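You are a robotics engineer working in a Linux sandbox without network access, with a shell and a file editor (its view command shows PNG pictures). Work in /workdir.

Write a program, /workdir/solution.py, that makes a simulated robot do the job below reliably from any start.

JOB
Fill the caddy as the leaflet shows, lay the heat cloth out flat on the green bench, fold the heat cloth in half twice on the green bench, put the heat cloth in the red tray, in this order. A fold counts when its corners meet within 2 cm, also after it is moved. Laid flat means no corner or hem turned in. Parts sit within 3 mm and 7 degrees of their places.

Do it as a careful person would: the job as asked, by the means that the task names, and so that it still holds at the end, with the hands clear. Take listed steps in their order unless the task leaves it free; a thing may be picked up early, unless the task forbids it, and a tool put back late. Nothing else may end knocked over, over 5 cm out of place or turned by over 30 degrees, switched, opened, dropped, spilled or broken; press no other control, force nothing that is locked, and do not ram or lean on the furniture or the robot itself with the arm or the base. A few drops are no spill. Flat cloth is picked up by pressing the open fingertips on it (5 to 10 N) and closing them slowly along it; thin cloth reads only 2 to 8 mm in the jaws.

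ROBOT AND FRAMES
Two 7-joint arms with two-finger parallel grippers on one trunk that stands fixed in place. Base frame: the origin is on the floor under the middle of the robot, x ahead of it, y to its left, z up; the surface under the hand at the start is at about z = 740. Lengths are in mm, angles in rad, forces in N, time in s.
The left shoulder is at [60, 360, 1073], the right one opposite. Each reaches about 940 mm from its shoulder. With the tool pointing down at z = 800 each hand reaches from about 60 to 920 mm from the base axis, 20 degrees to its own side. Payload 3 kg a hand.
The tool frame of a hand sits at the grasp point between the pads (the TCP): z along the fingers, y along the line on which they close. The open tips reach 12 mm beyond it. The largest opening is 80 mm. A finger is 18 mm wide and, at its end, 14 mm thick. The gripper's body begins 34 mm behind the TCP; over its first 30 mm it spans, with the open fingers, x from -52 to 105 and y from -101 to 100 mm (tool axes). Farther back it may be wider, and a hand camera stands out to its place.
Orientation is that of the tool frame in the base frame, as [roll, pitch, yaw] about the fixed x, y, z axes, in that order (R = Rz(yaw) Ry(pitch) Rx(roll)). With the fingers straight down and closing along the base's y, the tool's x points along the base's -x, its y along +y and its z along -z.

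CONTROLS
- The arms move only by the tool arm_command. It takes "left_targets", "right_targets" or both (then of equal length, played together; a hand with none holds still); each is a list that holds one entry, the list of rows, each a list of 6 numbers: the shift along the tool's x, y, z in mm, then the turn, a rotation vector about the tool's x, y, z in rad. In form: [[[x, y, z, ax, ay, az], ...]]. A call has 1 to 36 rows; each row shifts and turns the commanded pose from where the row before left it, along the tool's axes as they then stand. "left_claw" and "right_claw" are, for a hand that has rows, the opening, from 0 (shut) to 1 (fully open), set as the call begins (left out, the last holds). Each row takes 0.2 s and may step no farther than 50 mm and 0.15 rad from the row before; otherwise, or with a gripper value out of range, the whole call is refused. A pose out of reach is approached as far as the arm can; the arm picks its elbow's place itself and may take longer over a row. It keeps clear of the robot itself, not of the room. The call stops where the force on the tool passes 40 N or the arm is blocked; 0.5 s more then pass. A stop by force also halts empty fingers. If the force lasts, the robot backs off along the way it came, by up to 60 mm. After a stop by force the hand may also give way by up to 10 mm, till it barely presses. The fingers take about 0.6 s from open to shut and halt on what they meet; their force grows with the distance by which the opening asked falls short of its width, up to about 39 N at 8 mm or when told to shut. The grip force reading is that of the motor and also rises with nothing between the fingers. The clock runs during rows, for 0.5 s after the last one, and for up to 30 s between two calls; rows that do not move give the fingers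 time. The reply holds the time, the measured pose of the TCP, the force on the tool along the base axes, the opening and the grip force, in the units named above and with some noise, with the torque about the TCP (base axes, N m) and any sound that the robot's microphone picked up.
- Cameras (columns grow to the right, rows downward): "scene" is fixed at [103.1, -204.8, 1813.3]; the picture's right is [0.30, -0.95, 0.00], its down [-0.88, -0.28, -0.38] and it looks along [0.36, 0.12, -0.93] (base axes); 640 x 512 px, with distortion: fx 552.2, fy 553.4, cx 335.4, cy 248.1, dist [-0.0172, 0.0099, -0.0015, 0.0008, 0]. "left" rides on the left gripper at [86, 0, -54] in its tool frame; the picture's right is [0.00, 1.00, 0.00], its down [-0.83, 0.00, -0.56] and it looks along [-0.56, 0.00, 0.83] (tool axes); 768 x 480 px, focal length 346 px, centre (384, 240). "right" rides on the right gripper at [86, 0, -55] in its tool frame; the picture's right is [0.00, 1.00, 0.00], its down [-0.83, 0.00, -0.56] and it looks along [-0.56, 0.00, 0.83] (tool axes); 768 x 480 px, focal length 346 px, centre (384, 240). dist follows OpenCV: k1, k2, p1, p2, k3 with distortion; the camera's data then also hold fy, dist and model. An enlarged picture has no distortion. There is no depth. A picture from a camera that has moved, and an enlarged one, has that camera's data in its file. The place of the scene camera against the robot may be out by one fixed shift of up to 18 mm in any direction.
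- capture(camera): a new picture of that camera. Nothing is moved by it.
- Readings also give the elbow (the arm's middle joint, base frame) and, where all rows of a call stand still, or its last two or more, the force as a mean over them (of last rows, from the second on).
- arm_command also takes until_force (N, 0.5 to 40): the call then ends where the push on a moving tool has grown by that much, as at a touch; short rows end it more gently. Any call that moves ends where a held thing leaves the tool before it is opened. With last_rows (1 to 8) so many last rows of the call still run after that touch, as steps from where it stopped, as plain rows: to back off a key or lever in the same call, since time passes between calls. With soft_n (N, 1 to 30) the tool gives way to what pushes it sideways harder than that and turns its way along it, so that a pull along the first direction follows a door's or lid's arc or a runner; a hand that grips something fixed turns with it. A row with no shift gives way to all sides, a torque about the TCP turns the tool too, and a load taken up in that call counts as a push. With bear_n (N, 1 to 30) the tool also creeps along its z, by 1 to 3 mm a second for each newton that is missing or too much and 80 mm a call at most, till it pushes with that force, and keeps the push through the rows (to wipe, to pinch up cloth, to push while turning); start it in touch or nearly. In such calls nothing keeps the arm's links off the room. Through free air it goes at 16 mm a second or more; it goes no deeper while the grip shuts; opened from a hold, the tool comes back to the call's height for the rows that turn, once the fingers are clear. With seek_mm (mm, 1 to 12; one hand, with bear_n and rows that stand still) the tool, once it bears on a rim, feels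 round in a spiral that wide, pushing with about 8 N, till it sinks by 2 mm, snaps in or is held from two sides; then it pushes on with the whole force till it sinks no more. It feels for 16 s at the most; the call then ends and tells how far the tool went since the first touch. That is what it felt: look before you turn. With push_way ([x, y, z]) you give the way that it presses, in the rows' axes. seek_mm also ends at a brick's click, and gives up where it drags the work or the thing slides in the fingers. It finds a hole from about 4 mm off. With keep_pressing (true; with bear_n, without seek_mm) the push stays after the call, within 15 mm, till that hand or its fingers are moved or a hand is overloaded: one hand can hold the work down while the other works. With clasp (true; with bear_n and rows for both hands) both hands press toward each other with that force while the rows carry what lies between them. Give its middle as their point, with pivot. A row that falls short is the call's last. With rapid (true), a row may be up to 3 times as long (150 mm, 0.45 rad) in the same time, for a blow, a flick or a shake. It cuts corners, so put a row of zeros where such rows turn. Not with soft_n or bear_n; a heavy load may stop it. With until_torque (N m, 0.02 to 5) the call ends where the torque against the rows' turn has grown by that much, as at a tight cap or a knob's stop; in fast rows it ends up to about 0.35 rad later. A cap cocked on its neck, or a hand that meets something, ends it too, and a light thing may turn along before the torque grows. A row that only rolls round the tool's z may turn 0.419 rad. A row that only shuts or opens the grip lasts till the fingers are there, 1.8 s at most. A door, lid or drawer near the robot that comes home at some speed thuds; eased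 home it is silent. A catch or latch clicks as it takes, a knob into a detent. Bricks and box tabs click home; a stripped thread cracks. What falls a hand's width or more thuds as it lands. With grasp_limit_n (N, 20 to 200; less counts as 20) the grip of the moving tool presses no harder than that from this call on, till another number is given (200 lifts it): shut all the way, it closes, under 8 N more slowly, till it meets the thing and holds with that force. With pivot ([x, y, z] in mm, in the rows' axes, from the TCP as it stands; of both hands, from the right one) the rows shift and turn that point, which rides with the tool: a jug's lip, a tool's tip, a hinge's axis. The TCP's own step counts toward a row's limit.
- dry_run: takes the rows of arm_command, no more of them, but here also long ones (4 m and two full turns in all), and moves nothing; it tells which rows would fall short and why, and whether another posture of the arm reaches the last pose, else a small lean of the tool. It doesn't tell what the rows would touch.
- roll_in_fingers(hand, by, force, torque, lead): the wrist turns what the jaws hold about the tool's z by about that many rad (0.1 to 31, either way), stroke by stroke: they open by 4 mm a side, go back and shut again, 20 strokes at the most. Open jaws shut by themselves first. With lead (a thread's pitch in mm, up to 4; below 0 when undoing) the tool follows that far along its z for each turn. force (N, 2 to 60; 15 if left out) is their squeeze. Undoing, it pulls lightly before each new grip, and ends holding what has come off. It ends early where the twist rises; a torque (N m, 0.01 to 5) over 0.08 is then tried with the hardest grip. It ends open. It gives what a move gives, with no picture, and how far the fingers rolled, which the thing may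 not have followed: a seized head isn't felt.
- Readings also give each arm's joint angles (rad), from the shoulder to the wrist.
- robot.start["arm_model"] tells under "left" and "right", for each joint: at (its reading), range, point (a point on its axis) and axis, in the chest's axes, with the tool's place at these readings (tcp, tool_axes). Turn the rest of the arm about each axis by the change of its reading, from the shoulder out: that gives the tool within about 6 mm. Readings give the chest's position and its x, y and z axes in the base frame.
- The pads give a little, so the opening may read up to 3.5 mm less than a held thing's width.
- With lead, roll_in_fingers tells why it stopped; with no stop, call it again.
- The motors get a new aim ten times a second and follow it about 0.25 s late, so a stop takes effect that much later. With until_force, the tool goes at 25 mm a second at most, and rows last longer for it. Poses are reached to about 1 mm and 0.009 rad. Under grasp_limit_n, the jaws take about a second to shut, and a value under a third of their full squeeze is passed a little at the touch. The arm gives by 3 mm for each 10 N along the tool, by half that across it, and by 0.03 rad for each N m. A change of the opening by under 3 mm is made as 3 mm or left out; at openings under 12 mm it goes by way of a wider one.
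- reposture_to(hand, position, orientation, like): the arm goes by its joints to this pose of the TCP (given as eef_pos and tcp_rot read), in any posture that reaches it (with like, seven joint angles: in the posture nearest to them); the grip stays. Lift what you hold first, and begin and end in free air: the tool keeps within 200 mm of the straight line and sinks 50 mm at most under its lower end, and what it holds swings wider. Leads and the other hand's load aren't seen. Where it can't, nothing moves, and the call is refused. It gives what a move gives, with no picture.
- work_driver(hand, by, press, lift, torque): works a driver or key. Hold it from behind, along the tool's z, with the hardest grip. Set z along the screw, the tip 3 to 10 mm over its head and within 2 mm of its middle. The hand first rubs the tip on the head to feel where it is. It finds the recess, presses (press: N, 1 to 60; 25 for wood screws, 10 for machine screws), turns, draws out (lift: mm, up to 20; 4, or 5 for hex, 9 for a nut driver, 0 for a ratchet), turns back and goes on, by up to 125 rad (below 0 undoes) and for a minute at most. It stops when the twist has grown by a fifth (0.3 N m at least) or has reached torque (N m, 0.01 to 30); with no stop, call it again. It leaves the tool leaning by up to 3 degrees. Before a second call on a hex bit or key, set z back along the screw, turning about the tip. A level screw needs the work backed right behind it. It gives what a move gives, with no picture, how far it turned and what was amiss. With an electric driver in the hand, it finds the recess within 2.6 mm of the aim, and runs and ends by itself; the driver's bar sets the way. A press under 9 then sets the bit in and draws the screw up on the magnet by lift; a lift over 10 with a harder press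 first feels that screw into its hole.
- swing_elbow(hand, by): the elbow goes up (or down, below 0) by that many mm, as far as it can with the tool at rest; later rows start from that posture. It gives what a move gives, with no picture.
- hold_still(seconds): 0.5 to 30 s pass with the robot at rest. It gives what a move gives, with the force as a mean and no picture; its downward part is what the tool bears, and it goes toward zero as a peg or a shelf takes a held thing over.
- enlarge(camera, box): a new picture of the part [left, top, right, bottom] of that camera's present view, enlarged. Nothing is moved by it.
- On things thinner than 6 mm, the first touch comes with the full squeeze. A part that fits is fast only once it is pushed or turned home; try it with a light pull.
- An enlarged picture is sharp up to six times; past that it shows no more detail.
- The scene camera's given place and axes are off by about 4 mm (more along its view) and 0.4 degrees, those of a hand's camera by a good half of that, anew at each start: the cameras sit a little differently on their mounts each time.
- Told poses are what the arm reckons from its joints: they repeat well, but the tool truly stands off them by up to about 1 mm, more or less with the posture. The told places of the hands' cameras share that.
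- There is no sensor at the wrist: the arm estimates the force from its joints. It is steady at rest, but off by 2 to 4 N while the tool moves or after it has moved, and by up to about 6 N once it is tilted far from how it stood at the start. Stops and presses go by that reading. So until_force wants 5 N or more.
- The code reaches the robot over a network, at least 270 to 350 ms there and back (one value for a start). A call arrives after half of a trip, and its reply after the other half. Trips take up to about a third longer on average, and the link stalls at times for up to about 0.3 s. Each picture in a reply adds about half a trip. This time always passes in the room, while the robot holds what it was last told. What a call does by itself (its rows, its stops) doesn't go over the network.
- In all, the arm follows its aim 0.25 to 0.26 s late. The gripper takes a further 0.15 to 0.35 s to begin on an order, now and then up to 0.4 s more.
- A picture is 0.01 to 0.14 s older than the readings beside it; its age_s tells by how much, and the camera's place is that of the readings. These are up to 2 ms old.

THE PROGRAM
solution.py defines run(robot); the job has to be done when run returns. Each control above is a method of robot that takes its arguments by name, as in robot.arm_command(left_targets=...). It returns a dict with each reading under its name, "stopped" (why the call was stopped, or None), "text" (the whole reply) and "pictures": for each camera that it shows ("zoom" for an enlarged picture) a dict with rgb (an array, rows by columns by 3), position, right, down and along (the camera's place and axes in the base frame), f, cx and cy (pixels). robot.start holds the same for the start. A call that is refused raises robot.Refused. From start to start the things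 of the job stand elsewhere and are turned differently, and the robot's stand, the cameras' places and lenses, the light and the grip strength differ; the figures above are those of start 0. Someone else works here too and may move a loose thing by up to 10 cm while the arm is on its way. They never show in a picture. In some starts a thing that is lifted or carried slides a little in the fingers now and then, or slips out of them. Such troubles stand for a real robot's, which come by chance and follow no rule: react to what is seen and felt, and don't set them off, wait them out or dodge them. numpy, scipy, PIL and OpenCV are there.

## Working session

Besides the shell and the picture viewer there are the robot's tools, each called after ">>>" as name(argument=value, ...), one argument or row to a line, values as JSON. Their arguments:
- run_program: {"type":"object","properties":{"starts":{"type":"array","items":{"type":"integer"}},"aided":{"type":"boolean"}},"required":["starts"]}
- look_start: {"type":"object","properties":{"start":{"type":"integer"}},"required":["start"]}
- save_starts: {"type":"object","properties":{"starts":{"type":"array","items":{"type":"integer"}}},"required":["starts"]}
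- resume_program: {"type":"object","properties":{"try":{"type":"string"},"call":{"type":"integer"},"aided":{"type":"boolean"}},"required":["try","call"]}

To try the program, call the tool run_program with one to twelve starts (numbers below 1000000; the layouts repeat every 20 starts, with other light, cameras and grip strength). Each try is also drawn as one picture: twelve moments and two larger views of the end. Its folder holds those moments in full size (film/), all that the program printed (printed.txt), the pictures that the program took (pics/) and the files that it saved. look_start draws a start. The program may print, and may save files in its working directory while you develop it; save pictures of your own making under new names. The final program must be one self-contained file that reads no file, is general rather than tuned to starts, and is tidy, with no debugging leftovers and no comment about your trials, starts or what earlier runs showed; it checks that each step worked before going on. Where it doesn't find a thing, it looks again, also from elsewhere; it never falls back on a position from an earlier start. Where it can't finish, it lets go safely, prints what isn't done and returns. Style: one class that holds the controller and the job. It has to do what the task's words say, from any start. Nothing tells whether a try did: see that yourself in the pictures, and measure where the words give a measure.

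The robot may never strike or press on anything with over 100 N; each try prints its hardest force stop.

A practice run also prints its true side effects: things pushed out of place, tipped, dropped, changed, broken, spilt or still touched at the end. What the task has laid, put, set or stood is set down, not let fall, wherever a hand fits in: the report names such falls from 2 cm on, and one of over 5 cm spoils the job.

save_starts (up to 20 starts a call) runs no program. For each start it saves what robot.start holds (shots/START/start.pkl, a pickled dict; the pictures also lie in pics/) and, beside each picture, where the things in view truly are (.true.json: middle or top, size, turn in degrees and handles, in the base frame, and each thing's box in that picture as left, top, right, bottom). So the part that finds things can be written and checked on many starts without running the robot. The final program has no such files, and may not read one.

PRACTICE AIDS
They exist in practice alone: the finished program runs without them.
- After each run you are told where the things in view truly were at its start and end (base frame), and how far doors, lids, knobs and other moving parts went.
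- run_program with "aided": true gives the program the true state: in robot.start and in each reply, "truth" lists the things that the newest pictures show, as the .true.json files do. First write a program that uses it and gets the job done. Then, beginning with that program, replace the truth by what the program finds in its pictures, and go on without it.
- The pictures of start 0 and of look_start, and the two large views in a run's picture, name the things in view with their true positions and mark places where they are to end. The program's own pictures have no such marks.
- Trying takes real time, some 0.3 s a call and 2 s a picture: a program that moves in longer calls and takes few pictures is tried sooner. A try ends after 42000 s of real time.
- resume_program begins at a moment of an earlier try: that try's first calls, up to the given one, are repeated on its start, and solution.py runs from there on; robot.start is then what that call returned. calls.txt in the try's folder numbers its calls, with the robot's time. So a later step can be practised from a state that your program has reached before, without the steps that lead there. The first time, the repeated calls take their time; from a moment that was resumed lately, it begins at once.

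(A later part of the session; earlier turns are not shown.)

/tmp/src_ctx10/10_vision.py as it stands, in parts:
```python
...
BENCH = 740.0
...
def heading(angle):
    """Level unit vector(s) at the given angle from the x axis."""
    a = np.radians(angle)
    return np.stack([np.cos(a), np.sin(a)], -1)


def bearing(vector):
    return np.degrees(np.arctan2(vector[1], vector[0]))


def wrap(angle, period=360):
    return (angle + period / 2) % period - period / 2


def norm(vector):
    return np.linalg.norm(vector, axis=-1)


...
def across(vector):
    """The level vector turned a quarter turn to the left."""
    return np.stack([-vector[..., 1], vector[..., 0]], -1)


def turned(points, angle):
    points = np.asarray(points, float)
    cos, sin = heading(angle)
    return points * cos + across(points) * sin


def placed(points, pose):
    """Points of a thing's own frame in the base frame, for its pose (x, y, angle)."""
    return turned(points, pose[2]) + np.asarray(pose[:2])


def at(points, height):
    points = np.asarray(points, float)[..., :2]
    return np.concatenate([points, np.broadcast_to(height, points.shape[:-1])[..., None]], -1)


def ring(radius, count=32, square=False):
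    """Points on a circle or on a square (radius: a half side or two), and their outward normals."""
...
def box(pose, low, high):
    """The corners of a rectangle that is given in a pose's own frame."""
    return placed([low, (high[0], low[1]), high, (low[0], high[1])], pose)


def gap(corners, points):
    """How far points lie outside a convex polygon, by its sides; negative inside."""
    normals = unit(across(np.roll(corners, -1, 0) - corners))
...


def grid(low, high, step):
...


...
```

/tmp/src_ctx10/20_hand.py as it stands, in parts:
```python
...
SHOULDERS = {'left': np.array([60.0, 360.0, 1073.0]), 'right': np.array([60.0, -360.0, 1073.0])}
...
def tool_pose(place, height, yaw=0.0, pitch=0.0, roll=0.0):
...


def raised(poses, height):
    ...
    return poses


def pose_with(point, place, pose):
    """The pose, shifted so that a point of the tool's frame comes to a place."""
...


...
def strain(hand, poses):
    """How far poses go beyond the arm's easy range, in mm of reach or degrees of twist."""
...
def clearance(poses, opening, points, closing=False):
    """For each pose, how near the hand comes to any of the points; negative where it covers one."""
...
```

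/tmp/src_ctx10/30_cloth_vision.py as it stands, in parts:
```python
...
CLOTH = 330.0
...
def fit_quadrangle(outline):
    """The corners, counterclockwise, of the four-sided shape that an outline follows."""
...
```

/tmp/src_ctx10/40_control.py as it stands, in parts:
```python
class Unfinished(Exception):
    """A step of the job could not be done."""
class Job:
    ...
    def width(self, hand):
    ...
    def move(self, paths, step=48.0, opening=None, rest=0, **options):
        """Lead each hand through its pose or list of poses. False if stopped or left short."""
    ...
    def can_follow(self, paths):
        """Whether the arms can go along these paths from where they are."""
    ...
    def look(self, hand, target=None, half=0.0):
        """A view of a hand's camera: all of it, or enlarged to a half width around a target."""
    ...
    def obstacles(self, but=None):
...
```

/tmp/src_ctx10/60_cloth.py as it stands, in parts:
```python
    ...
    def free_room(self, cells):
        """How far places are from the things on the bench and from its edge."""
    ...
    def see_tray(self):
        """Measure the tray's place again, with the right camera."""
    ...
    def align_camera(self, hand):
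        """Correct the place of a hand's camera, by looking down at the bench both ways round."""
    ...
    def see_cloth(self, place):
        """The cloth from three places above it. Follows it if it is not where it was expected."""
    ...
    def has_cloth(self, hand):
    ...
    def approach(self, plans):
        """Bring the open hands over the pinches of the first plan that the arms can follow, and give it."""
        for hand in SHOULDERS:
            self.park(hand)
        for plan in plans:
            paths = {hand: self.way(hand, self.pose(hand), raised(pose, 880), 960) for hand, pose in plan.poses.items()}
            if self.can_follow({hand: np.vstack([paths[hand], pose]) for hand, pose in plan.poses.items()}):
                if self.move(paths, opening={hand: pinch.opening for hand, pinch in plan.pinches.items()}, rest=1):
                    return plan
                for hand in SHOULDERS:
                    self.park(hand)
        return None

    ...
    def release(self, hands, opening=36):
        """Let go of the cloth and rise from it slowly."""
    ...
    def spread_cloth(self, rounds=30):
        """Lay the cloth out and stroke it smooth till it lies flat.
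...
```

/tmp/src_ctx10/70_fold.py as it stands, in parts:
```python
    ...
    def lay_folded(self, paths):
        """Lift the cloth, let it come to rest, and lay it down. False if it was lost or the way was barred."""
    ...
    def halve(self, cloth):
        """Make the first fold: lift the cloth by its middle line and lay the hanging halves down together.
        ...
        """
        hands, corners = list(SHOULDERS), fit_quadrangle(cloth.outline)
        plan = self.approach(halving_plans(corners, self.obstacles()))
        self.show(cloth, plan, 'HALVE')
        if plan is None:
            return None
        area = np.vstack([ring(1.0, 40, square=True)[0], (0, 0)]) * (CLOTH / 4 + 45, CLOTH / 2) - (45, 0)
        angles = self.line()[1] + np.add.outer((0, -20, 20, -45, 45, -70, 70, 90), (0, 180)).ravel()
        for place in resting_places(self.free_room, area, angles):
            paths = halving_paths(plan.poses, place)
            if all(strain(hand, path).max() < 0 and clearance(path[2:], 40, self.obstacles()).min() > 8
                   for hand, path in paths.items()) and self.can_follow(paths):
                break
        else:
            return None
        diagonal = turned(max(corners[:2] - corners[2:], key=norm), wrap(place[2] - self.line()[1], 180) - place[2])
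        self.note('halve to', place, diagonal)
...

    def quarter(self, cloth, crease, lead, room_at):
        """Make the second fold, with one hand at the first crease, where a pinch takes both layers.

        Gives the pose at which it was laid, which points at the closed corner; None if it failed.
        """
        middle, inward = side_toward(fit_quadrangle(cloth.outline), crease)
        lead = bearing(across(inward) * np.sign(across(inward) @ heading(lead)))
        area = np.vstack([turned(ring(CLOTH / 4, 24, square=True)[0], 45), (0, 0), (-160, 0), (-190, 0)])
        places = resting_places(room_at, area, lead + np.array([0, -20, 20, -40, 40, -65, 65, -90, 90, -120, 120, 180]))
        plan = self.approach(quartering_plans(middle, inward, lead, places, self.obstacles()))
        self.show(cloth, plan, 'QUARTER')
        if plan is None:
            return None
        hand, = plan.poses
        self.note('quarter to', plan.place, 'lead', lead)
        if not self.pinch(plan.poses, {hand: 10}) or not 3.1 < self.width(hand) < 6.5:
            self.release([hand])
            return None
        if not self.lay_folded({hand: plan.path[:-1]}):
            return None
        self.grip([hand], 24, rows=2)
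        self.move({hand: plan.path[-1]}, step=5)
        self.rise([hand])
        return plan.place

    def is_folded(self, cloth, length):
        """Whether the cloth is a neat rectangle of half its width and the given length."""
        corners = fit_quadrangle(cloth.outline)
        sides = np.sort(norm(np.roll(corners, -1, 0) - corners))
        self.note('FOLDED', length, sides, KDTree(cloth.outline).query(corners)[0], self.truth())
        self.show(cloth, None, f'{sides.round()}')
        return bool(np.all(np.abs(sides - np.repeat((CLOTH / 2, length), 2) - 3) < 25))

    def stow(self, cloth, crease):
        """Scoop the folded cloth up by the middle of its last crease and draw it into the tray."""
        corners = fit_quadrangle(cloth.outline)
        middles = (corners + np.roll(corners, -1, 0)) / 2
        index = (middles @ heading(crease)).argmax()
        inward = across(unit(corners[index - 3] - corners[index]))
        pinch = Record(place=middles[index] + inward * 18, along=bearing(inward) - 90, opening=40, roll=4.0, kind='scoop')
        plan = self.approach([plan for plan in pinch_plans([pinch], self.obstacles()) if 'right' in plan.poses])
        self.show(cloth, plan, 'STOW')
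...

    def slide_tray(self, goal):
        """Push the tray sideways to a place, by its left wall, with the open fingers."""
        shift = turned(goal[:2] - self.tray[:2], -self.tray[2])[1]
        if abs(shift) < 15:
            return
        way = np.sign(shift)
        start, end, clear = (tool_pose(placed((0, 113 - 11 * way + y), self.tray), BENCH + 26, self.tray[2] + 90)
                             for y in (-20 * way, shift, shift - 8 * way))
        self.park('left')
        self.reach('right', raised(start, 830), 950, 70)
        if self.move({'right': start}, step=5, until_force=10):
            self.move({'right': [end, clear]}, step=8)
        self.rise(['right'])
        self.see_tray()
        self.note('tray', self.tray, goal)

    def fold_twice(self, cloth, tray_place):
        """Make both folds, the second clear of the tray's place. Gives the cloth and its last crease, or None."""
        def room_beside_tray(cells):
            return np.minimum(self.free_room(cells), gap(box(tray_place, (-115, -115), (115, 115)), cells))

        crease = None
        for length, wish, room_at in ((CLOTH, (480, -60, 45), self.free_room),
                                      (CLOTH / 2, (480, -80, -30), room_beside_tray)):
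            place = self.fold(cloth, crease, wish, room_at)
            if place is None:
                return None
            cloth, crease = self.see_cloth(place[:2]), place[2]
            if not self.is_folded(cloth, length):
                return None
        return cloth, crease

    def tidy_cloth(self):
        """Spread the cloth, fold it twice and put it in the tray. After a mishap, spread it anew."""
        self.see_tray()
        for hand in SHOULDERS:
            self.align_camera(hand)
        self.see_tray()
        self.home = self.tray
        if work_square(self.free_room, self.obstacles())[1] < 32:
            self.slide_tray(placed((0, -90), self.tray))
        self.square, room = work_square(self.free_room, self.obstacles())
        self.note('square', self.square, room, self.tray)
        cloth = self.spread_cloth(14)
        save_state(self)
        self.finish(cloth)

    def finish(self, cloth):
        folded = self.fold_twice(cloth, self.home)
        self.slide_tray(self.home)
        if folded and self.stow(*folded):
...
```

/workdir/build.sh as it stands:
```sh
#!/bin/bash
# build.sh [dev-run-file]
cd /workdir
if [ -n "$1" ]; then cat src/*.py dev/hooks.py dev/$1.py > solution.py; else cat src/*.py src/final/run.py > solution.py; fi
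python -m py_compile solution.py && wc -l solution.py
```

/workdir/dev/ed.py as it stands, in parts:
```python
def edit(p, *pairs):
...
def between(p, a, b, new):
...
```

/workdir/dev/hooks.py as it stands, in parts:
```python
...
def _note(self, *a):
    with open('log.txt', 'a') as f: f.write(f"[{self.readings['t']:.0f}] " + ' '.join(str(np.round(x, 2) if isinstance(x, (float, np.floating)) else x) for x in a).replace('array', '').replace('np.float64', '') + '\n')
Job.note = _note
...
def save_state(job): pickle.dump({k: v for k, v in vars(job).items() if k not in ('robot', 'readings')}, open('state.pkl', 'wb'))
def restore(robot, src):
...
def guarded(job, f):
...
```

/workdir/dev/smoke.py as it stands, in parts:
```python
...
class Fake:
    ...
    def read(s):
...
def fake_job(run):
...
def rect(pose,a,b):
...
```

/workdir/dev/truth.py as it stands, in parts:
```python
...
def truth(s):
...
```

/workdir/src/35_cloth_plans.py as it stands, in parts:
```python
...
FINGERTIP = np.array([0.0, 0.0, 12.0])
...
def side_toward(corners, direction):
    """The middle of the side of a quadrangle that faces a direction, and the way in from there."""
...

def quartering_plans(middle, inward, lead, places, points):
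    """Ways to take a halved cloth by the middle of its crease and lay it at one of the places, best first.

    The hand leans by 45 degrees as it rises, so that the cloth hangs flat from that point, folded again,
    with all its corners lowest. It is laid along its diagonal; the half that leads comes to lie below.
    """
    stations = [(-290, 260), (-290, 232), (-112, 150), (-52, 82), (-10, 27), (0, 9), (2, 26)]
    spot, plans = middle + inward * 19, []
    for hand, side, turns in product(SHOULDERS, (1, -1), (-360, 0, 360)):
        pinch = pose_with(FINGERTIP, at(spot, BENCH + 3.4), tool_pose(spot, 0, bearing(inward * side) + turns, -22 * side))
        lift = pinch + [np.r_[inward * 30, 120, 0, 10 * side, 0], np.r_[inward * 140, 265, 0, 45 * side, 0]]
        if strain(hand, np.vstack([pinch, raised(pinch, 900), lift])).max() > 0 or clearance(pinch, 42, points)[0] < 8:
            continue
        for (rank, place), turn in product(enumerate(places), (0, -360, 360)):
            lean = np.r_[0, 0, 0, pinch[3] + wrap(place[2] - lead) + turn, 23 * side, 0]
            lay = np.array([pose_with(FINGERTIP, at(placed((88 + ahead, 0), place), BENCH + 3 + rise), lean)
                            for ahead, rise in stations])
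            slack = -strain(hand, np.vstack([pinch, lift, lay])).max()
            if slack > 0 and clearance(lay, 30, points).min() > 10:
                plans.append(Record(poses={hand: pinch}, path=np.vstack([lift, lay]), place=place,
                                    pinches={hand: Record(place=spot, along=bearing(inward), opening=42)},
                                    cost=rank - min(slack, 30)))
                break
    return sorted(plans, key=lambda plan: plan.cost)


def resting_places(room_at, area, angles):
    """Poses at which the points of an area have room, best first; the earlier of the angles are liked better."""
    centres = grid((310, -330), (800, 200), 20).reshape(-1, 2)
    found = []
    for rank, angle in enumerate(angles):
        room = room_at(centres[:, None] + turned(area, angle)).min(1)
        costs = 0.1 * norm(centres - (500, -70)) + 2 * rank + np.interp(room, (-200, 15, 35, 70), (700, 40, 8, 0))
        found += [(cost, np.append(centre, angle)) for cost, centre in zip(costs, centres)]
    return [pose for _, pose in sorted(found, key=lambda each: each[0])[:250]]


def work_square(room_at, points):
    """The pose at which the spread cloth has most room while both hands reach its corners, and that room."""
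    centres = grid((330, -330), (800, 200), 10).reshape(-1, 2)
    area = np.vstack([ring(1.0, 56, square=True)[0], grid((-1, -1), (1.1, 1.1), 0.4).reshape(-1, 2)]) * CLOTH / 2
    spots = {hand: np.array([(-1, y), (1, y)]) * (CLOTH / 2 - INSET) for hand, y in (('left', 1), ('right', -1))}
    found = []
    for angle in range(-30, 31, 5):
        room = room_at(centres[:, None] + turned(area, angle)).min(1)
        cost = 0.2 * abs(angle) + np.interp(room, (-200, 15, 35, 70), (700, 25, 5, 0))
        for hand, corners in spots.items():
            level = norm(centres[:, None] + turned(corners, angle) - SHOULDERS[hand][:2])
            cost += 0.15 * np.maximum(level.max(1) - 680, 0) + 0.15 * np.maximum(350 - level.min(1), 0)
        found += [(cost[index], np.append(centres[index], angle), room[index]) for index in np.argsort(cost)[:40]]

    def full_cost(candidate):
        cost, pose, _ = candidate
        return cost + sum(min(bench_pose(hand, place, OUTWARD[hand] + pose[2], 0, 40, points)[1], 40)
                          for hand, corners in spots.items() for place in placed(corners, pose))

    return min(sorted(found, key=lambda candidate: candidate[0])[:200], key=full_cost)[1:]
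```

View /workdir/v/m.png

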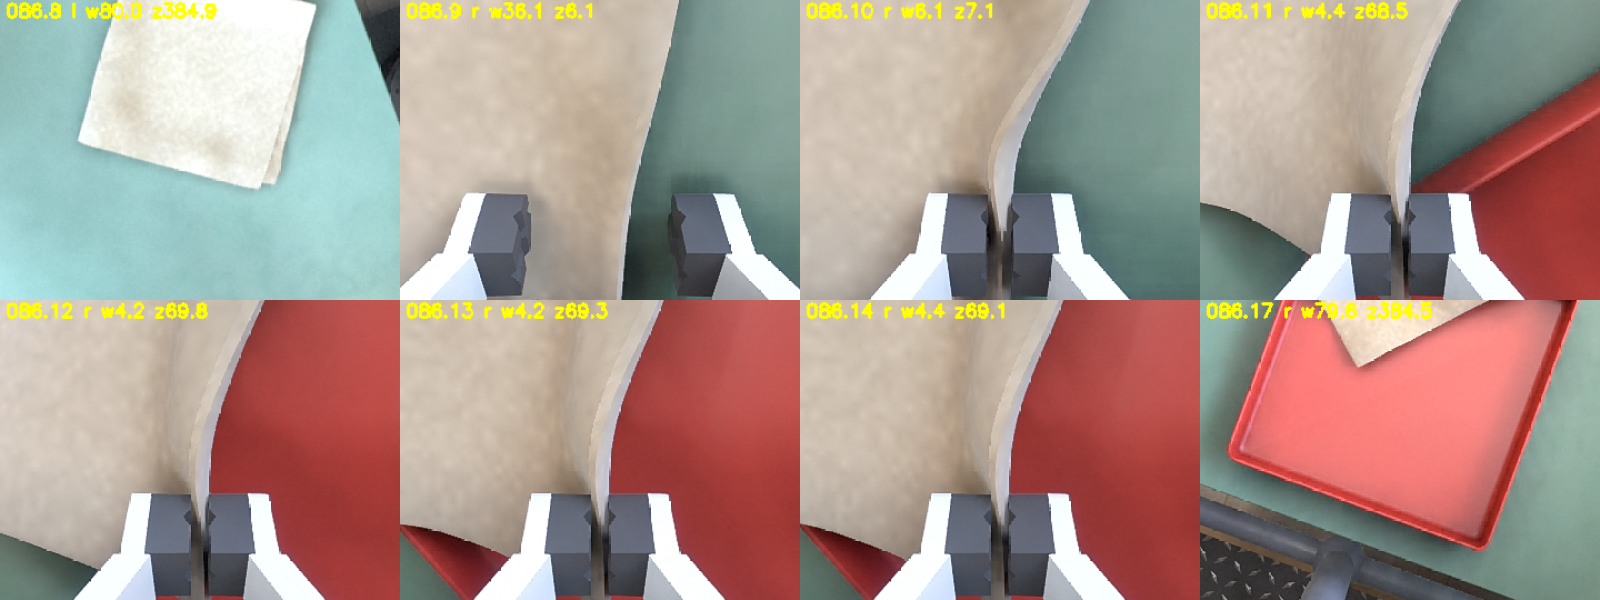

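```bash
cd /workdir
python - <<'E'
import sys; sys.path.insert(0,'dev')
exec(open('dev/ed.py').read())
between('src/35_cloth_plans.py','def quartering_plans','def work_square','''def quartering_plans(middle, inward, lead, places, points):
    """Ways to take a halved cloth by the middle of its crease and lay it at one of the places, best first.

    The hand leans by 45 degrees as it rises, so that the cloth hangs flat from that point, folded again,
    with all its corners lowest. It is laid along its diagonal; the half that leads comes to lie below.
    At last the hand turns back, which bends the held end of the new crease up into a fin.
    """
    stations = [(-290, 260), (-290, 232), (-112, 150), (-52, 82), (-10, 27), (0, 9)]
    bends = [(0, 8.4, 0.25), (0, 7.4, 0.5), (0, 6.4, 0.75), (0, 5.4, 1), (-3, 4.4, 1)]
    spot, twist, plans = middle + inward * 19, 45 * np.sign(across(heading(lead)) @ inward), []
    for hand, side, turns in product(SHOULDERS, (1, -1), (-360, 0, 360)):
        pinch = pose_with(FINGERTIP, at(spot, BENCH + 3.4), tool_pose(spot, 0, bearing(inward * side) + turns, -22 * side))
        lift = pinch + [np.r_[inward * 30, 120, 0, 10 * side, 0], np.r_[inward * 140, 265, 0, 45 * side, 0]]
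        if strain(hand, np.vstack([pinch, raised(pinch, 900), lift])).max() > 0 or clearance(pinch, 42, points)[0] < 8:
            continue
        for (rank, place), turn in product(enumerate(places), (0, -360, 360)):
            end, lean = placed((88, 0), place), np.r_[0, 0, 0, pinch[3] + wrap(place[2] - lead) + turn, 23 * side, 0]
            lay = [pose_with(FINGERTIP, at(end + heading(place[2]) * ahead, BENCH + 3 + rise), lean) for ahead, rise in stations]
            bend = [pose_with(FINGERTIP, at(end + heading(place[2] + twist) * ahead, BENCH + 3 + rise),
                              lean + np.r_[0, 0, 0, twist, -45 * side, 0] * share) for ahead, rise, share in bends]
            slack = -strain(hand, np.vstack([pinch, lift, lay, bend])).max()
            if slack > 0 and clearance(lay + bend, 30, points).min() > 10:
                plans.append(Record(poses={hand: pinch}, path=np.vstack([lift, lay]), bend=bend, place=place, twist=twist,
                                    pinches={hand: Record(place=spot, along=bearing(inward), opening=42)},
                                    cost=rank + abs(lean[3] - pinch[3]) / 20 - min(slack, 30)))
                break
    return sorted(plans, key=lambda plan: plan.cost)


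def stowing_path(grip, angle, tray):
    """The way on which a hand draws the folded cloth, whose diagonal has an angle, square into the tray.

    The cloth trails like a cart, and the hand turns with it. It never hangs, so its layers stay together.
    """
    shares, options = np.linspace(0, 1, 21)[:, None], []
    for corner, steer in product(tray[2] + np.array([-45, -135]), range(-60, 61, 5)):
        end = tray[:2] + heading(corner) * 80
        pull = 0.4 * norm(end - grip[:2])
        knots = [grip[:2], grip[:2] + heading(angle) * pull, end - heading(corner + steer) * pull, end]
        points = sum(comb(3, index) * shares ** index * (1 - shares) ** (3 - index) * knot for index, knot in enumerate(knots))
        angles = [angle]
        for step in np.diff(points, axis=0):
            angles.append(angles[-1] + np.degrees(across(heading(angles[-1])) @ step / 150))
        rises = np.minimum(3 + norm(points - grip[:2]), 60)
        path = grip + np.column_stack([points - grip[:2], rises, np.array(angles) - angle, 0 * points])
        options.append((abs(wrap(angles[-1] - corner)) + 0.15 * abs(steer),
                        np.vstack([path[1:], path[-1] + np.r_[heading(corner) * 22, -54, 0, 0, 0]])))
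    return min(options, key=lambda option: option[0])[1]


def resting_places(room_at, area, angles, wish):
    """Poses near a wish at which the points of an area have room, best first; early angles are liked better."""
    centres = grid((310, -330), (800, 200), 20).reshape(-1, 2)
    found = []
    for rank, angle in enumerate(angles):
        room = room_at(centres[:, None] + turned(area, angle)).min(1)
        costs = 0.1 * norm(centres - wish) + 2 * rank + np.interp(room, (-200, 15, 35, 70), (700, 40, 8, 0))
        found += [(cost, np.append(centre, angle)) for cost, centre in zip(costs, centres)]
    return [pose for _, pose in sorted(found, key=lambda each: each[0])[:250]]


''')
between('src/70_fold.py','    def quarter(','    def is_folded','''    def quarter(self, cloth, crease, lead):
        """Make the second fold, with one hand at the first crease, where a pinch takes both layers.

        It ends beside the tray's own place and points at it. Gives the plan, or None if it failed.
        """
        def room_at(cells):
            return np.minimum(self.free_room(cells), gap(box(self.tray_home, (-115, -115), (115, 115)), cells))

        middle, inward = side_toward(fit_quadrangle(cloth.outline), crease)
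        lead = bearing(across(inward) * np.sign(across(inward) @ heading(lead)))
        area = np.vstack([turned(ring(CLOTH / 4, 24, square=True)[0], 45), (0, 0), (-160, 0), (-190, 0)])
        places = resting_places(room_at, area, self.tray_home[2] - np.array([65, 75, 55, 90, 45, 105, 120, 135]),
                                placed((-70, 270), self.tray_home))
        plan = self.approach(quartering_plans(middle, inward, lead, places, self.obstacles()))
        self.show(cloth, plan, 'QUARTER')
        if plan is None:
            return None
        hand, = plan.poses
        self.note('quarter to', plan.place, 'lead', lead, hand, plan.poses[hand], plan.bend[-1])
        if not self.pinch(plan.poses, {hand: 10}) or not 3.1 < self.width(hand) < 6.5:
            self.release([hand])
            return None
        if not self.lay_folded({hand: plan.path}):
            return None
        self.move({hand: plan.bend}, step=4, rest=3)
        self.release([hand], 18)
        self.note('quartered', self.truth())
        return plan

''')
between('src/70_fold.py','    def stow(','    def slide_tray','''    def stow(self, cloth, angle, twist):
        """Take the folded cloth by the fin at its closed corner, and draw it over the rim into the tray."""
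        corners = fit_quadrangle(cloth.outline)
        corner, outward = corners[(corners @ heading(angle)).argmax()], -side_toward(corners, angle + twist)[1]
        angle = bearing(outward) - twist
        foot = corner - heading(angle - twist) * 19 - outward * 14
        self.note('fin', foot, 'corner', corner, 'angle', angle)
        plans = []
        for turn in range(-450, 451, 180):
            grip = tool_pose(foot, BENCH + 17.5, bearing(outward) + turn)
            path = stowing_path(grip, angle, self.tray)
            plans.append(Record(poses={'right': grip + np.r_[outward * 12, -1.5, 0, 0, 0]}, path=path, grip=grip,
                                pinches={'right': Record(place=foot, along=bearing(outward) + 90, opening=36)},
                                cost=strain('right', path).max() + 0.3 * np.abs(path[:, 3] - 45).max()))
        plan = self.approach(sorted(plans, key=lambda plan: plan.cost)[:2])
        self.show(cloth, plan, 'STOW')
        if plan is None:
            return False
        pose = plan.poses['right']
        if self.move({'right': pose + (0, 0, 25, 0, 0, 0)}, step=20) and self.move({'right': pose}, step=5, rest=2):
            self.note('fin view', self.nv + 1); self.look('right', at(pose, BENCH + 10), 75)
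            for opening, back in ((24, 5), (13, 10)):
                self.move({'right': pose - np.r_[outward * back, 0, 0, 0, 0]}, step=3, opening=opening, rest=1)
            self.move({'right': plan.grip}, step=3, rest=1)
            self.grip(['right'], 0, rows=2)
            self.note('fin held', self.width('right'), self.truth(), 'view', self.nv + 1); self.look('right', at(pose, BENCH + 10), 75)
        drawn = (self.has_cloth('right') and self.width('right') > 3.1 and self.move({'right': plan.path[:-1]}, step=16)
                 and self.has_cloth('right') and self.move({'right': plan.path[-1]}, step=6, rest=1))
        self.note('drawn', drawn, self.width('right'), self.truth(), plan.path[-1])
        self.release(['right'], 18)
        return drawn

''')
between('src/70_fold.py','    def fold_twice(','    def tidy_cloth','''    def fold_and_stow(self, cloth):
        """Fold the flat cloth twice and put it in the tray. False as soon as a step has gone wrong."""
        halved = self.halve(cloth)
        if halved is None:
            return False
        place, lead = halved
        cloth = self.see_cloth(place[:2])
        plan = self.is_folded(cloth, CLOTH) and self.quarter(cloth, place[2], lead)
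        if not plan:
            return False
        self.slide_tray(self.tray_home)
        cloth = self.see_cloth(plan.place[:2])
        if not (self.is_folded(cloth, CLOTH / 2) and self.stow(cloth, plan.place[2], plan.twist)):
            return False
        self.see_tray()
        cloth = self.see_cloth(self.tray[:2])
        return self.is_folded(cloth, CLOTH / 2) and np.abs(turned(cloth.outline - self.tray[:2], -self.tray[2])).max() < 118

''')
s=open('src/70_fold.py').read()
s=s[:s.index('    def tidy_cloth')]+'''    def tidy_cloth(self):
        """Spread the cloth, fold it twice and put it in the tray. After a mishap, spread it anew."""
        self.see_tray()
        for hand in SHOULDERS:
            self.align_camera(hand)
        self.see_tray()
        self.tray_home = self.tray
        for attempt in range(5):
            if work_square(self.free_room, self.obstacles())[1] < 32:
                self.slide_tray(placed((0, -90), self.tray_home))
            self.square, room = work_square(self.free_room, self.obstacles())
            self.note('square', self.square, room, self.tray, 'ATTEMPT', attempt)
            cloth = self.spread_cloth(24)
            save_state(self)
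            if self.fold_and_stow(cloth):
                return
        raise Unfinished('the cloth is not folded and in the tray')
'''
open('src/70_fold.py','w').write(s)
edit('src/70_fold.py',("resting_places(self.free_room, area, angles):","resting_places(self.free_room, area, angles, (500, -70)):"))
E
head -32 src/10_vision.py; cat dev/smoke.py | head -70
```

```text
"""Fill the stringer caddy, spread the heat cloth, fold it twice and put it in the red tray.

Lengths are in mm and angles in degrees, in the robot's base frame, unless said otherwise.
"""
from contextlib import suppress
from itertools import combinations, product
from types import SimpleNamespace as Record

import cv2
import numpy as np
from scipy.ndimage import binary_fill_holes, map_coordinates, minimum_filter1d
from scipy.optimize import least_squares
from scipy.spatial import KDTree
from scipy.spatial.transform import Rotation

BENCH = 740.0
UP = np.array([0.0, 0.0, 1.0])

# The caddy in its own frame: x along the rows, y toward the row of tubes.
CADDY_HALF = (85.0, 55.0)
CADDY_TOP = BENCH + 34
HOLE_FLOOR = BENCH + 8
TUBE_HOLES = [(-63.0, 28.0), (-21.0, 28.0), (21.0, 28.0), (63.0, 28.0)]
DOTS = [(x, 7.0) for x, _ in TUBE_HOLES]
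CANDLE_HOLES = [(-60.0, -28.0), (-20.0, -28.0)]
BLOCK_HOLE = (19.0, -28.0)
GLUE_HOLE = (60.0, -28.0)
HOLE_RADII = [11.9] * 4 + [9.7, 9.7, 14.0, 14.9]
TUBE_COLOURS = ('red', 'black', 'blue', 'green')

# Per kind of part: the band of heights that shows its colour, and the heights to grip it at.
TUBE = Record(radius=11.1, height=114.0, band=(101.5, 113.2), grips=(90, 100, 108), square=False)
import os,subprocess; subprocess.run(['/workdir/build.sh','run_all']); os.makedirs('/tmp/smoke',exist_ok=True); os.chdir('/tmp/smoke'); open('log.txt','w')
exec(open('/workdir/dev/steps.py').read()); exec(open('/workdir/solution.py').read())
PARKED={'left': tool_pose((400, 330), 1080, -40), 'right': tool_pose((400, -350), 1080, 20)}
class Fake:
    Refused=KeyError; start={}
    def __init__(s): s.p={h:PARKED[h].copy() for h in PARKED}; s.w={h:80 for h in PARKED}; s.t=0
    def read(s):
        r=dict(t=s.t,stopped=None,text='')
        for h,p in s.p.items():
            r.update({h+'_eef_pos':p[:3].copy(),h+'_tcp_rot':orientation(p).as_euler('xyz'),h+'_gripper_width':s.w[h],h+'_finger_force':20,h+'_wrist_force':[0,0,0],h+'_wrist_torque':[0,0,0],
                      h+'_joint angles':[0]*6+[np.radians(p[3]-bearing(wrist_offset(h,p)))*(1 if h=='left' else -1)]})
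        return r
    def arm_command(s,**k):
        for h in s.p:
            rows=k.get(h+'_targets',[[]])[0]; assert len(rows)<=36
            for r in rows:
                r=np.array(r); assert norm(r[:3])<=50 and norm(r[3:])<=0.15,r
                R=orientation(s.p[h]); e=(R*Rotation.from_rotvec(r[3:])*DOWN.inv()).as_euler('ZYX',degrees=True); e[0]=s.p[h][3]+wrap(e[0]-s.p[h][3]); s.p[h]=np.r_[s.p[h][:3]+R.apply(r[:3]),e]
            if h+'_claw' in k: s.w[h]=max(k[h+'_claw']*80,6)
            s.t+=0.2*len(rows)
        return s.read()
    def dry_run(s,**k): return dict(text='every row is in reach')
def fake_job(run):
    job=Job.__new__(Job); job.robot=Fake(); job.readings=job.robot.read(); job.parking=PARKED; job.nv=0; job.look=lambda *a: None; vars(job).update(pickle.load(open(f'/workdir/runs/{run}/state.pkl','rb'))); return job
def rect(pose,a,b):
    cells=grid(np.array(pose[:2])-260,np.array(pose[:2])+260,1.25); mask=gap(box(pose,(-a/2,-b/2),(a/2,b/2)),cells)<0
    return Record(cells=cells,mask=mask,heights=np.float32(mask*1.5),outline=outline_of(mask,cells),centre=np.array(pose[:2]),share=a*b/330**2)
Job.show=lambda s,c,p,t='': s.note(t,p and {h:q.round() for h,q in p.poses.items()})
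if __name__=='__main__':
  for run in sys.argv[1:]:
    job=fake_job(run); job.square,room=work_square(job.free_room,job.obstacles()); t=time.time()
    job.loose=[]; job.square,room=work_square(job.free_room,job.obstacles())
    if room<32: job.see_tray=lambda: None; job.slide_tray(placed((0,-90),job.tray)); job.tray[1]-=90; job.square,room=work_square(job.free_room,job.obstacles())
    p=job.fold(rect(job.square,330,330),None,(480,-60,45),job.free_room); p2=job.fold(rect(p,165,330),p[2],(480,-80,-30),job.free_room) if p is not None else None; ok=p2 is not None and job.stow(rect(p2,165,165),p2[2]); print(run,job.square,room.round(),p,p2,ok,job.tray.round(),round(time.time()-t,1))
```

```bash
cd /workdir && python - <<'E'
import sys; sys.path.insert(0,'dev')
exec(open('dev/ed.py').read())
edit('src/10_vision.py',("from itertools import combinations, product\n","from itertools import combinations, product\nfrom math import comb\n"))
edit('src/35_cloth_plans.py',("path=np.vstack([lift, lay]), bend=bend, place","path=np.vstack([lift, lay, bend]), place"))
edit('src/70_fold.py',("plan.poses[hand], plan.bend[-1])","plan.poses[hand], plan.path[-1])"),("self.lay_folded({hand: plan.path})","self.lay_folded({hand: plan.path[:8]})"),("{hand: plan.bend}","{hand: plan.path[8:]}"))
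edit('src/60_cloth.py',("""            if self.can_follow({hand: np.vstack([paths[hand], pose]) for hand, pose in plan.poses.items()}):""",
"""            onward = getattr(plan, 'path', ())
            if self.can_follow({hand: np.vstack([paths[hand], pose, *onward]) for hand, pose in plan.poses.items()}):"""))
s=open('dev/smoke.py').read()
s=s[:s.index("if __name__")]+'''def _cloth_w(s, **k):
    r=_ac(s, **k)
    for h in s.p:
        if s.w[h]==6: s.w[h]=4.2
    return s.read()
_ac=Fake.arm_command; Fake.arm_command=_cloth_w
if __name__=='__main__':
  for run in sys.argv[1:]:
   for shear in (0.03,-0.03):
    job=fake_job(run); t=time.time(); job.loose=[]; job.tray=job.tray.copy(); job.tray[1]=job.bench[:,1].mean()-378; job.tray_home=job.tray.copy(); job.see_tray=lambda: None; job.truth=lambda: None
    job.square,room=work_square(job.free_room,job.obstacles())
    if room<32: job.tray[1]-=90; job.square,room=work_square(job.free_room,job.obstacles())
    c=rect(job.square,330,330); c.outline=c.outline+shear*(c.outline-c.centre)[:,::-1]*(1,0)
    h=job.halve(c); q=h and job.quarter(rect(h[0],165,330),h[0][2],h[1]); job.tray=job.tray_home
    ok=q and job.stow(rect(np.r_[q.place[:2],q.place[2]+45],165,165),q.place[2],q.twist)
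    print(run[4:],job.tray.round(),'sq',job.square,room.round(),'half',h and (h[0].round(),round(h[1])),'q',q and (q.place.round(),q.twist,*[(a[0],p[3:5].round(),q.path[-1][3].round()) for a,p in q.poses.items()]),ok,job.pose('right').round()[[0,1,3]],round(time.time()-t,1))
'''
open('dev/smoke.py','w').write(s)
E
ls runs/043*/state.pkl | wc -l; python dev/smoke.py $(ls -d runs/043*/state.pkl | cut -d/ -f2) 2>&1 | sed 's/np.float64//g; s/array//g; s/  */ /g' | cut -c1-220
```

```text
9
2051 solution.py
start113 [ 440. -388. -2.] sq [ 490. -120. 25.] 21.0 half (([ 470., -150., 204.]), 114) q (([ 390., -110., -67.]), (-45.0), ('l', ([-156., 22.]), (-22.0))) True [ 510. -463. -24.] 4.8
start113 [ 440. -388. -2.] sq [ 490. -120. 25.] 21.0 half (([ 470., -150., 206.]), 296) q (([ 390., -110., -67.]), (45.0), ('l', ([-154., 22.]), (-112.0))) True [ 510. -463. 64.] 4.9
start114 [ 539. -376. 0.] sq [ 540. -100. 0.] 52.0 half (([490., -70., 178.]), 88) q (([490., -90., -65.]), (-45.0), ('r', ([178., 22.]), (-20.0))) True [ 611. -448. -25.] 3.2
start114 [ 539. -376. 0.] sq [ 540. -100. 0.] 52.0 half (([490., -90., 182.]), 272) q (([490., -90., -65.]), (45.0), ('r', ([ 2., -22.]), (70.0))) True [ 611. -448. 64.] 3.4
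start115 [ 434. -333. 0.] sq [520. -90. 0.] 53.0 half (([510., -70., -2.]), -92) q (([370., -70., -65.]), (-45.0), ('r', ([-2., 22.]), (-20.0))) True [ 506. -405. -21.] 5.3
start115 [ 434. -333. 0.] sq [520. -90. 0.] 53.0 half (([490., -70., 2.]), 92) q (([370., -70., -65.]), (45.0), ('l', ([ 2., 22.]), (-110.0))) True [ 506. -405. 68.] 5.3
start116 [ 539. -378. 0.] sq [ 540. -120. 5.] 41.0 half (([470., -70., 183.]), 93) q (([490., -90., -65.]), (-45.0), ('r', ([183., 22.]), (-20.0))) True [ 611. -450. -25.] 3.4
start116 [ 539. -378. 0.] sq [ 540. -120. 5.] 41.0 half (([ 490., -110., 187.]), 277) q (([490., -90., -65.]), (45.0), ('r', ([ 7., -22.]), (70.0))) True [ 611. -450. 64.] 3.5
start117 [ 542. -383. 0.] sq [ 550. -150. 0.] 43.0 half (([ 550., -150., -2.]), -92) q (([ 470., -110., -65.]), (-45.0), ('r', ([-2., 22.]), (-20.0))) True [ 614. -455. -20.] 5.0
start117 [ 542. -383. 0.] sq [ 550. -150. 0.] 43.0 half (([ 490., -150., 182.]), 272) q (([ 470., -110., -65.]), (45.0), ('r', ([ 2., -22.]), (70.0))) True [ 614. -455. 69.] 5.2
start120 [ 440. -410. 2.] sq [450. -70. 10.] 39.0 half (([510., -50., 8.]), -82) q (([ 390., -130., -63.]), (-45.0), ('r', ([ 8., 22.]), (-18.0))) True [ 515. -480. -24.] 2.7
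start120 [ 440. -410. 2.] sq [450. -70. 10.] 39.0 half (([490., -50., 12.]), 102) q (([ 390., -130., -63.]), (45.0), ('l', ([12., 22.]), (-108.0))) True [ 515. -480. 65.] 2.9
start122 [ 593. -335. 0.] sq [570. -20. 0.] 33.0 half (([510., 10., 178.]), 88) q (([550., -50., -65.]), (-45.0), ('r', ([178., 22.]), (-20.0))) True [ 665. -407. -26.] 2.2
start122 [ 593. -335. 0.] sq [570. -20. 0.] 33.0 half (([530., 10., 182.]), 272) q (([530., -70., -65.]), (45.0), ('r', ([ 2., -22.]), (70.0))) True [ 665. -407. 67.] 2.4
start123 [ 443. -333. 0.] sq [550. -20. 0.] 33.0 half (([470., -10., -2.]), -92) q (([390., -50., -65.]), (-45.0), ('l', ([-182., -22.]), (-200.0))) True [ 515. -405. -24.] 2.5
start123 [ 443. -333. 0.] sq [550. -20. 0.] 33.0 half (([510., -10., 2.]), 92) q (([390., -50., -65.]), (45.0), ('l', ([ 2., 22.]), (-110.0))) True [ 515. -405. 65.] 2.7
start125 [ 542. -378. 2.] sq [ 530. -140. 10.] 19.0 half (([ 470., -130., 170.]), 260) q (([ 470., -110., -63.]), (45.0), ('r', ([-10., -22.]), (72.0))) True [ 617. -448. 69.] 5.6
start125 [ 542. -378. 2.] sq [ 530. -140. 10.] 19.0 half (([ 470., -130., 170.]), 80) q (([ 470., -110., -63.]), (-45.0), ('r', ([170., 22.]), (-18.0))) True [ 617. -448. -20.] 5.6
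```

```bash
cd /workdir && cat > dev/run_fold.py <<'E'
def exp(job):
    job.tray_home = job.tray.copy()
    if job.cameras['right'].cast is None: job.see_tray()
    job.align_camera('left')
    job.note('RESULT', job.fold_and_stow(job.see_cloth(job.square[:2])), job.truth())
def run(robot): guarded(restore(robot, '043'), exp)
E
./build.sh run_fold; cat > dev/L3.sh <<'E'
#!/bin/bash
cd /workdir; for d in runs/$1*; do echo "== $d"; grep -v "end$\|\] grip\|\] pressed\|STEP\|cloth (\|folding\|kinds" $d/log.txt | cut -d' ' -f2- | cut -c1-${N:-200} | tr -d "'"; done
E
chmod +x dev/L3.sh
```

```text
2053 solution.py
```

>>> resume_program(
  try="043_start116",
  call=186,
  aided=true,
)

```text
start 116: the program ran to its end; ended at 626 s after 106 calls; force stops 0; side effects: kit tray was pushed out of place; picture: runs/087_start116/film.png
truly, at the start (base frame, mm): wooden caddy middle [519.0, 327.0, 757.0], turned -82.0 degrees; green stringer tube middle [617.0, 415.0, 797.0], turned -101.0 degrees; red stringer tube middle [622.0, 293.0, 797.0], turned -71.0 degrees; blue stringer tube middle [617.0, 201.0, 797.0], turned -62.0 degrees; black stringer tube middle [615.0, 124.0, 797.0], turned -69.0 degrees; short candle middle [412.0, 466.0, 779.0], turned -113.0 degrees; short candle middle [356.0, 261.0, 779.0], turned -127.0 degrees; candle block middle [559.0, 172.0, 765.0], turned -37.0 degrees; glue bottle middle [445.0, 543.0, 784.0], turned 109.0 degrees; heat cloth middle [537.0, -24.0, 759.0], its own corners [[526.0, 71.0, 747.0], [455.0, -52.0, 741.0], [499.0, -168.0, 741.0], [672.0, 14.0, 741.0]], 30% lying open; green bench top [670.0, -7.0, 740.0], turned 90.0 degrees; kit tray top [540.0, -385.0, 744.0], turned -90.0 degrees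; leaflet middle [829.0, 302.0, 873.0], turned -99.0 degrees; red tray middle [540.0, -385.0, 755.0], turned -90.0 degrees
truly, at the end (base frame, mm): wooden caddy middle [519.0, 328.0, 757.0], turned -83.0 degrees; green stringer tube middle [556.0, 269.0, 805.0], turned -104.0 degrees; red stringer tube middle [539.0, 394.0, 805.0], turned -71.0 degrees; blue stringer tube middle [550.0, 311.0, 805.0], turned -63.0 degrees; black stringer tube middle [545.0, 352.0, 805.0], turned -62.0 degrees; short candle middle [490.0, 343.0, 787.0], turned -150.0 degrees; short candle middle [484.0, 384.0, 787.0], turned -128.0 degrees; candle block middle [493.0, 306.0, 773.0], turned -82.0 degrees; glue bottle middle [500.0, 264.0, 792.0], turned 107.0 degrees; heat cloth middle [566.0, -457.0, 749.0], its own corners [[509.0, -359.0, 760.0], [518.0, -360.0, 753.0], [534.0, -359.0, 757.0], [519.0, -360.0, 760.0]], 26% lying open; green bench top [670.0, -7.0, 740.0], turned 90.0 degrees; kit tray top [541.0, -470.0, 744.0], turned -90.0 degrees; red tray middle [541.0, -470.0, 755.0], turned -90.0 degrees
```

```bash
cd /workdir && dev/L3.sh 087; C=4 python dev/S.py '087*' 380
```

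```text
== runs/087_start116
aligned left [0.33 0.4 ]
halve to [ 490.   -110.    184.94] [ 330.31 -339.38]
pinch [(right, (755.2), 2.5, 22.8), (left, (754.8), 2.5, 23.0)]
ironed [((754.8), ([2.6, 0.4, 5. ])), ((754.6), ([1.3, 1.4, 2.6]))] (, [7, 8])
FOLDED 330.0 [167.38 167.67 332.52 341.07] [0.43 0.93 3.48 4.8 ] (, [7, 8])
quarter to [ 470. -210.  -65.] lead -84.74 right [ 425.78 -115.93  754.53    5.26  -22.      0.  ] [ 502.83 -292.95  758.53   70.    -22.      0.  ]
pinch [(right, (757.8), 4.4, 19.0)]
quartered ([[0, 0, 1], [8, -7, 0], [24, -3, 1], [11, 1, 4]], [24])
FOLDED 165.0 [163.67 165.52 175.08 177.35] [2.61 1.61 4.18 7.14] ([[0, 0, 1], [8, -7, 0], [24, -3, 1], [11, 1, 4]], [24])
fin [ 506.15 -298.54] corner [ 510.88 -321.66] angle -69.82
fin view 12
fin held 4.6 ([[0, 0, 1], [8, -7, 0], [24, -3, 1], [11, 1, 4]], [24]) view 13
drawn True 4.6 ([[0, 0, 19], [9, -1, 12], [25, 0, 16], [10, -1, 19]], [25]) [ 611.12 -543.12  763.5    69.72    0.      0.  ]
FOLDED 165.0 [168.27 169.4  172.15 176.31] [0.82 6.25 7.35 7.77] ([[0, 0, 19], [9, -1, 12], [25, 0, 16], [10, -1, 19]], [25])
RESULT False ([[0, 0, 19], [9, -1, 12], [25, 0, 16], [10, -1, 19]], [25])
```

View /workdir/v/m.png

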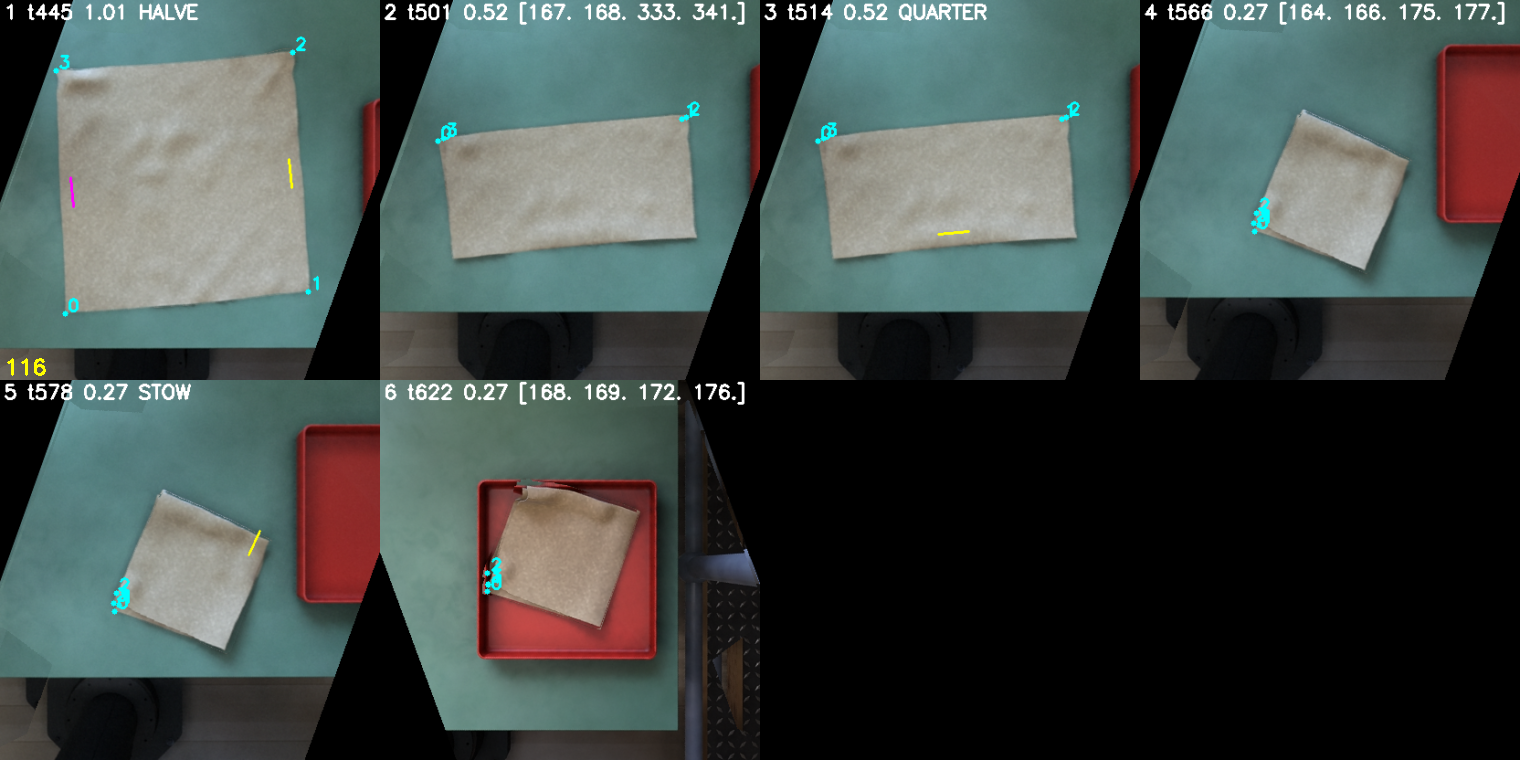

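```bash
cd /workdir
grep "STEP\|folding" runs/087*/log.txt | cut -c1-200; for r in 082 084 085 086; do grep "quarter to\|pinch\|folding" runs/$r*/log.txt | cut -c1-170 | head -6; done; cat dev/steps.py
```

```text
[445] STEP 1 [[370.0, 50.0, 741.0], [400.0, -282.0, 741.0], [727.0, -261.0, 747.0], [702.0, 63.0, 741.0]] {'right': (([ 562., -258.,  752.,   95.,    0.,    0.]), 40), 'left': (([536.,  41., 752., -85
[462] folding [2.5, 2.5] ('', [10, 22])
[466] folding [2.5, 2.5] ('', [9, 22])
[469] folding [2.5, 2.5] ('', [9, 9])
[471] folding [2.5, 2.5] ('', [7, 8])
[501] STEP 2 [[556.0, 70.0, 741.0], [586.0, -264.0, 741.0], [589.0, -270.0, 742.0], [560.0, 63.0, 742.0]] None
[514] STEP 3 [[556.0, 70.0, 741.0], [586.0, -264.0, 741.0], [589.0, -270.0, 742.0], [560.0, 63.0, 742.0]] {'right': (([ 426., -116.,  755.,    5.,  -22.,    0.]), 42)}
[532] folding [4.4] ([[0, 0, 50], [7, -12, 57], [24, -19, 57], [8, 15, 58]], [38])
[536] folding [4.4] ([[0, 0, 17], [9, -9, 23], [25, -9, 23], [3, 17, 24]], [34])
[540] folding [4.4] ([[0, 0, 0], [11, -7, 0], [27, -3, 1], [11, 3, 3]], [27])
[542] folding [4.6] ([[0, 0, 1], [8, -7, 0], [24, -3, 1], [12, 1, 4]], [24])
[566] STEP 4 [[413.0, -107.0, 742.0], [421.0, -114.0, 741.0], [437.0, -110.0, 742.0], [424.0, -106.0, 745.0]] None
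[578] STEP 5 [[413.0, -107.0, 742.0], [421.0, -114.0, 741.0], [437.0, -110.0, 742.0], [424.0, -106.0, 745.0]] {'right': (([ 517., -304.,  756.,   65.,    0.,    0.]), 36)}
[622] STEP 6 [[509.0, -359.0, 760.0], [518.0, -360.0, 753.0], [534.0, -359.0, 757.0], [519.0, -360.0, 760.0]] None
[540] quarter to [490.   -50.   133.86] lead 133.86
[553] pinch [('right', (757.6), 4.6, 13.8)]
[559] folding [4.6] ([[0, 0, 53], [15, -18, 59], [18, -7, 54], [7, 3, 55]], [24])
[562] folding [4.6] ([[0, 0, 19], [12, -18, 26], [17, -8, 20], [7, 6, 21]], [25])
[566] folding [4.6] ([[0, 0, 0], [6, -5, 4], [16, 1, 6], [11, 4, 0]], [17])
[568] folding [4.8] ([[0, 0, 0], [-2, -4, 4], [9, 1, 6], [10, 3, 0]], [14])
[563] pinch [('right', (757.9), 4.2, 23.0)]
[569] folding [4.2] ([[0, 0, 52], [11, -19, 58], [14, -7, 53], [5, 3, 54]], [23])
[572] folding [4.2] ([[0, 0, 18], [11, -20, 25], [13, -8, 19], [6, 5, 20]], [26])
[576] folding [4.2] ([[0, 0, 0], [2, -6, 4], [11, 0, 6], [9, 4, 0]], [13])
[578] folding [4.2] ([[0, 0, 0], [-3, -4, 4], [8, 1, 6], [8, 4, 0]], [14])
[563] pinch [('right', (757.9), 4.2, 22.9)]
[568] folding [4.2] ([[0, 0, 54], [14, -17, 60], [17, -6, 55], [5, 3, 56]], [23])
[572] folding [4.2] ([[0, 0, 19], [13, -17, 26], [15, -7, 20], [6, 6, 21]], [25])
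[575] folding [4.2] ([[0, 0, 0], [4, -5, 4], [12, 1, 6], [9, 4, 0]], [13])
[578] folding [4.2] ([[0, 0, 0], [-1, -4, 4], [9, 2, 6], [9, 4, 0]], [13])
[567] pinch [('right', (757.5), 5.2, 6.0)]
[572] folding [5.2] ([[0, 0, 52], [15, -23, 59], [20, -11, 52], [4, 1, 53]], [28])
[579] folding [4.4] ([[0, 0, 19], [-1, 23, 26], [-14, 16, 19], [-6, -1, 20]], [25])
[582] folding [4.4] ([[0, 0, 0], [0, 7, 3], [-15, 8, 6], [-9, 2, 0]], [18])
[584] folding [4.6] ([[0, 0, 0], [5, 3, 3], [-10, 4, 6], [-9, 2, 0]], [15])
exec(open('/workdir/dev/V.py').read().split("if __name__")[0])
def sload(f):
    d=pickle.load(open(f,'rb')); c=Record(**d['cloth']); n=d['shape']
    c.cells=d['origin']+np.stack(np.meshgrid(np.arange(n[0]),np.arange(n[1]),indexing='ij'),-1)*1.25
    c.im=cv2.imdecode(d['im'],1); c.d=d
    c.px=lambda p: tuple(int(round(n[0]-1-a)) for a in ((np.asarray(p)[:2]-d['origin'])/1.25)[::-1])
    return c
```

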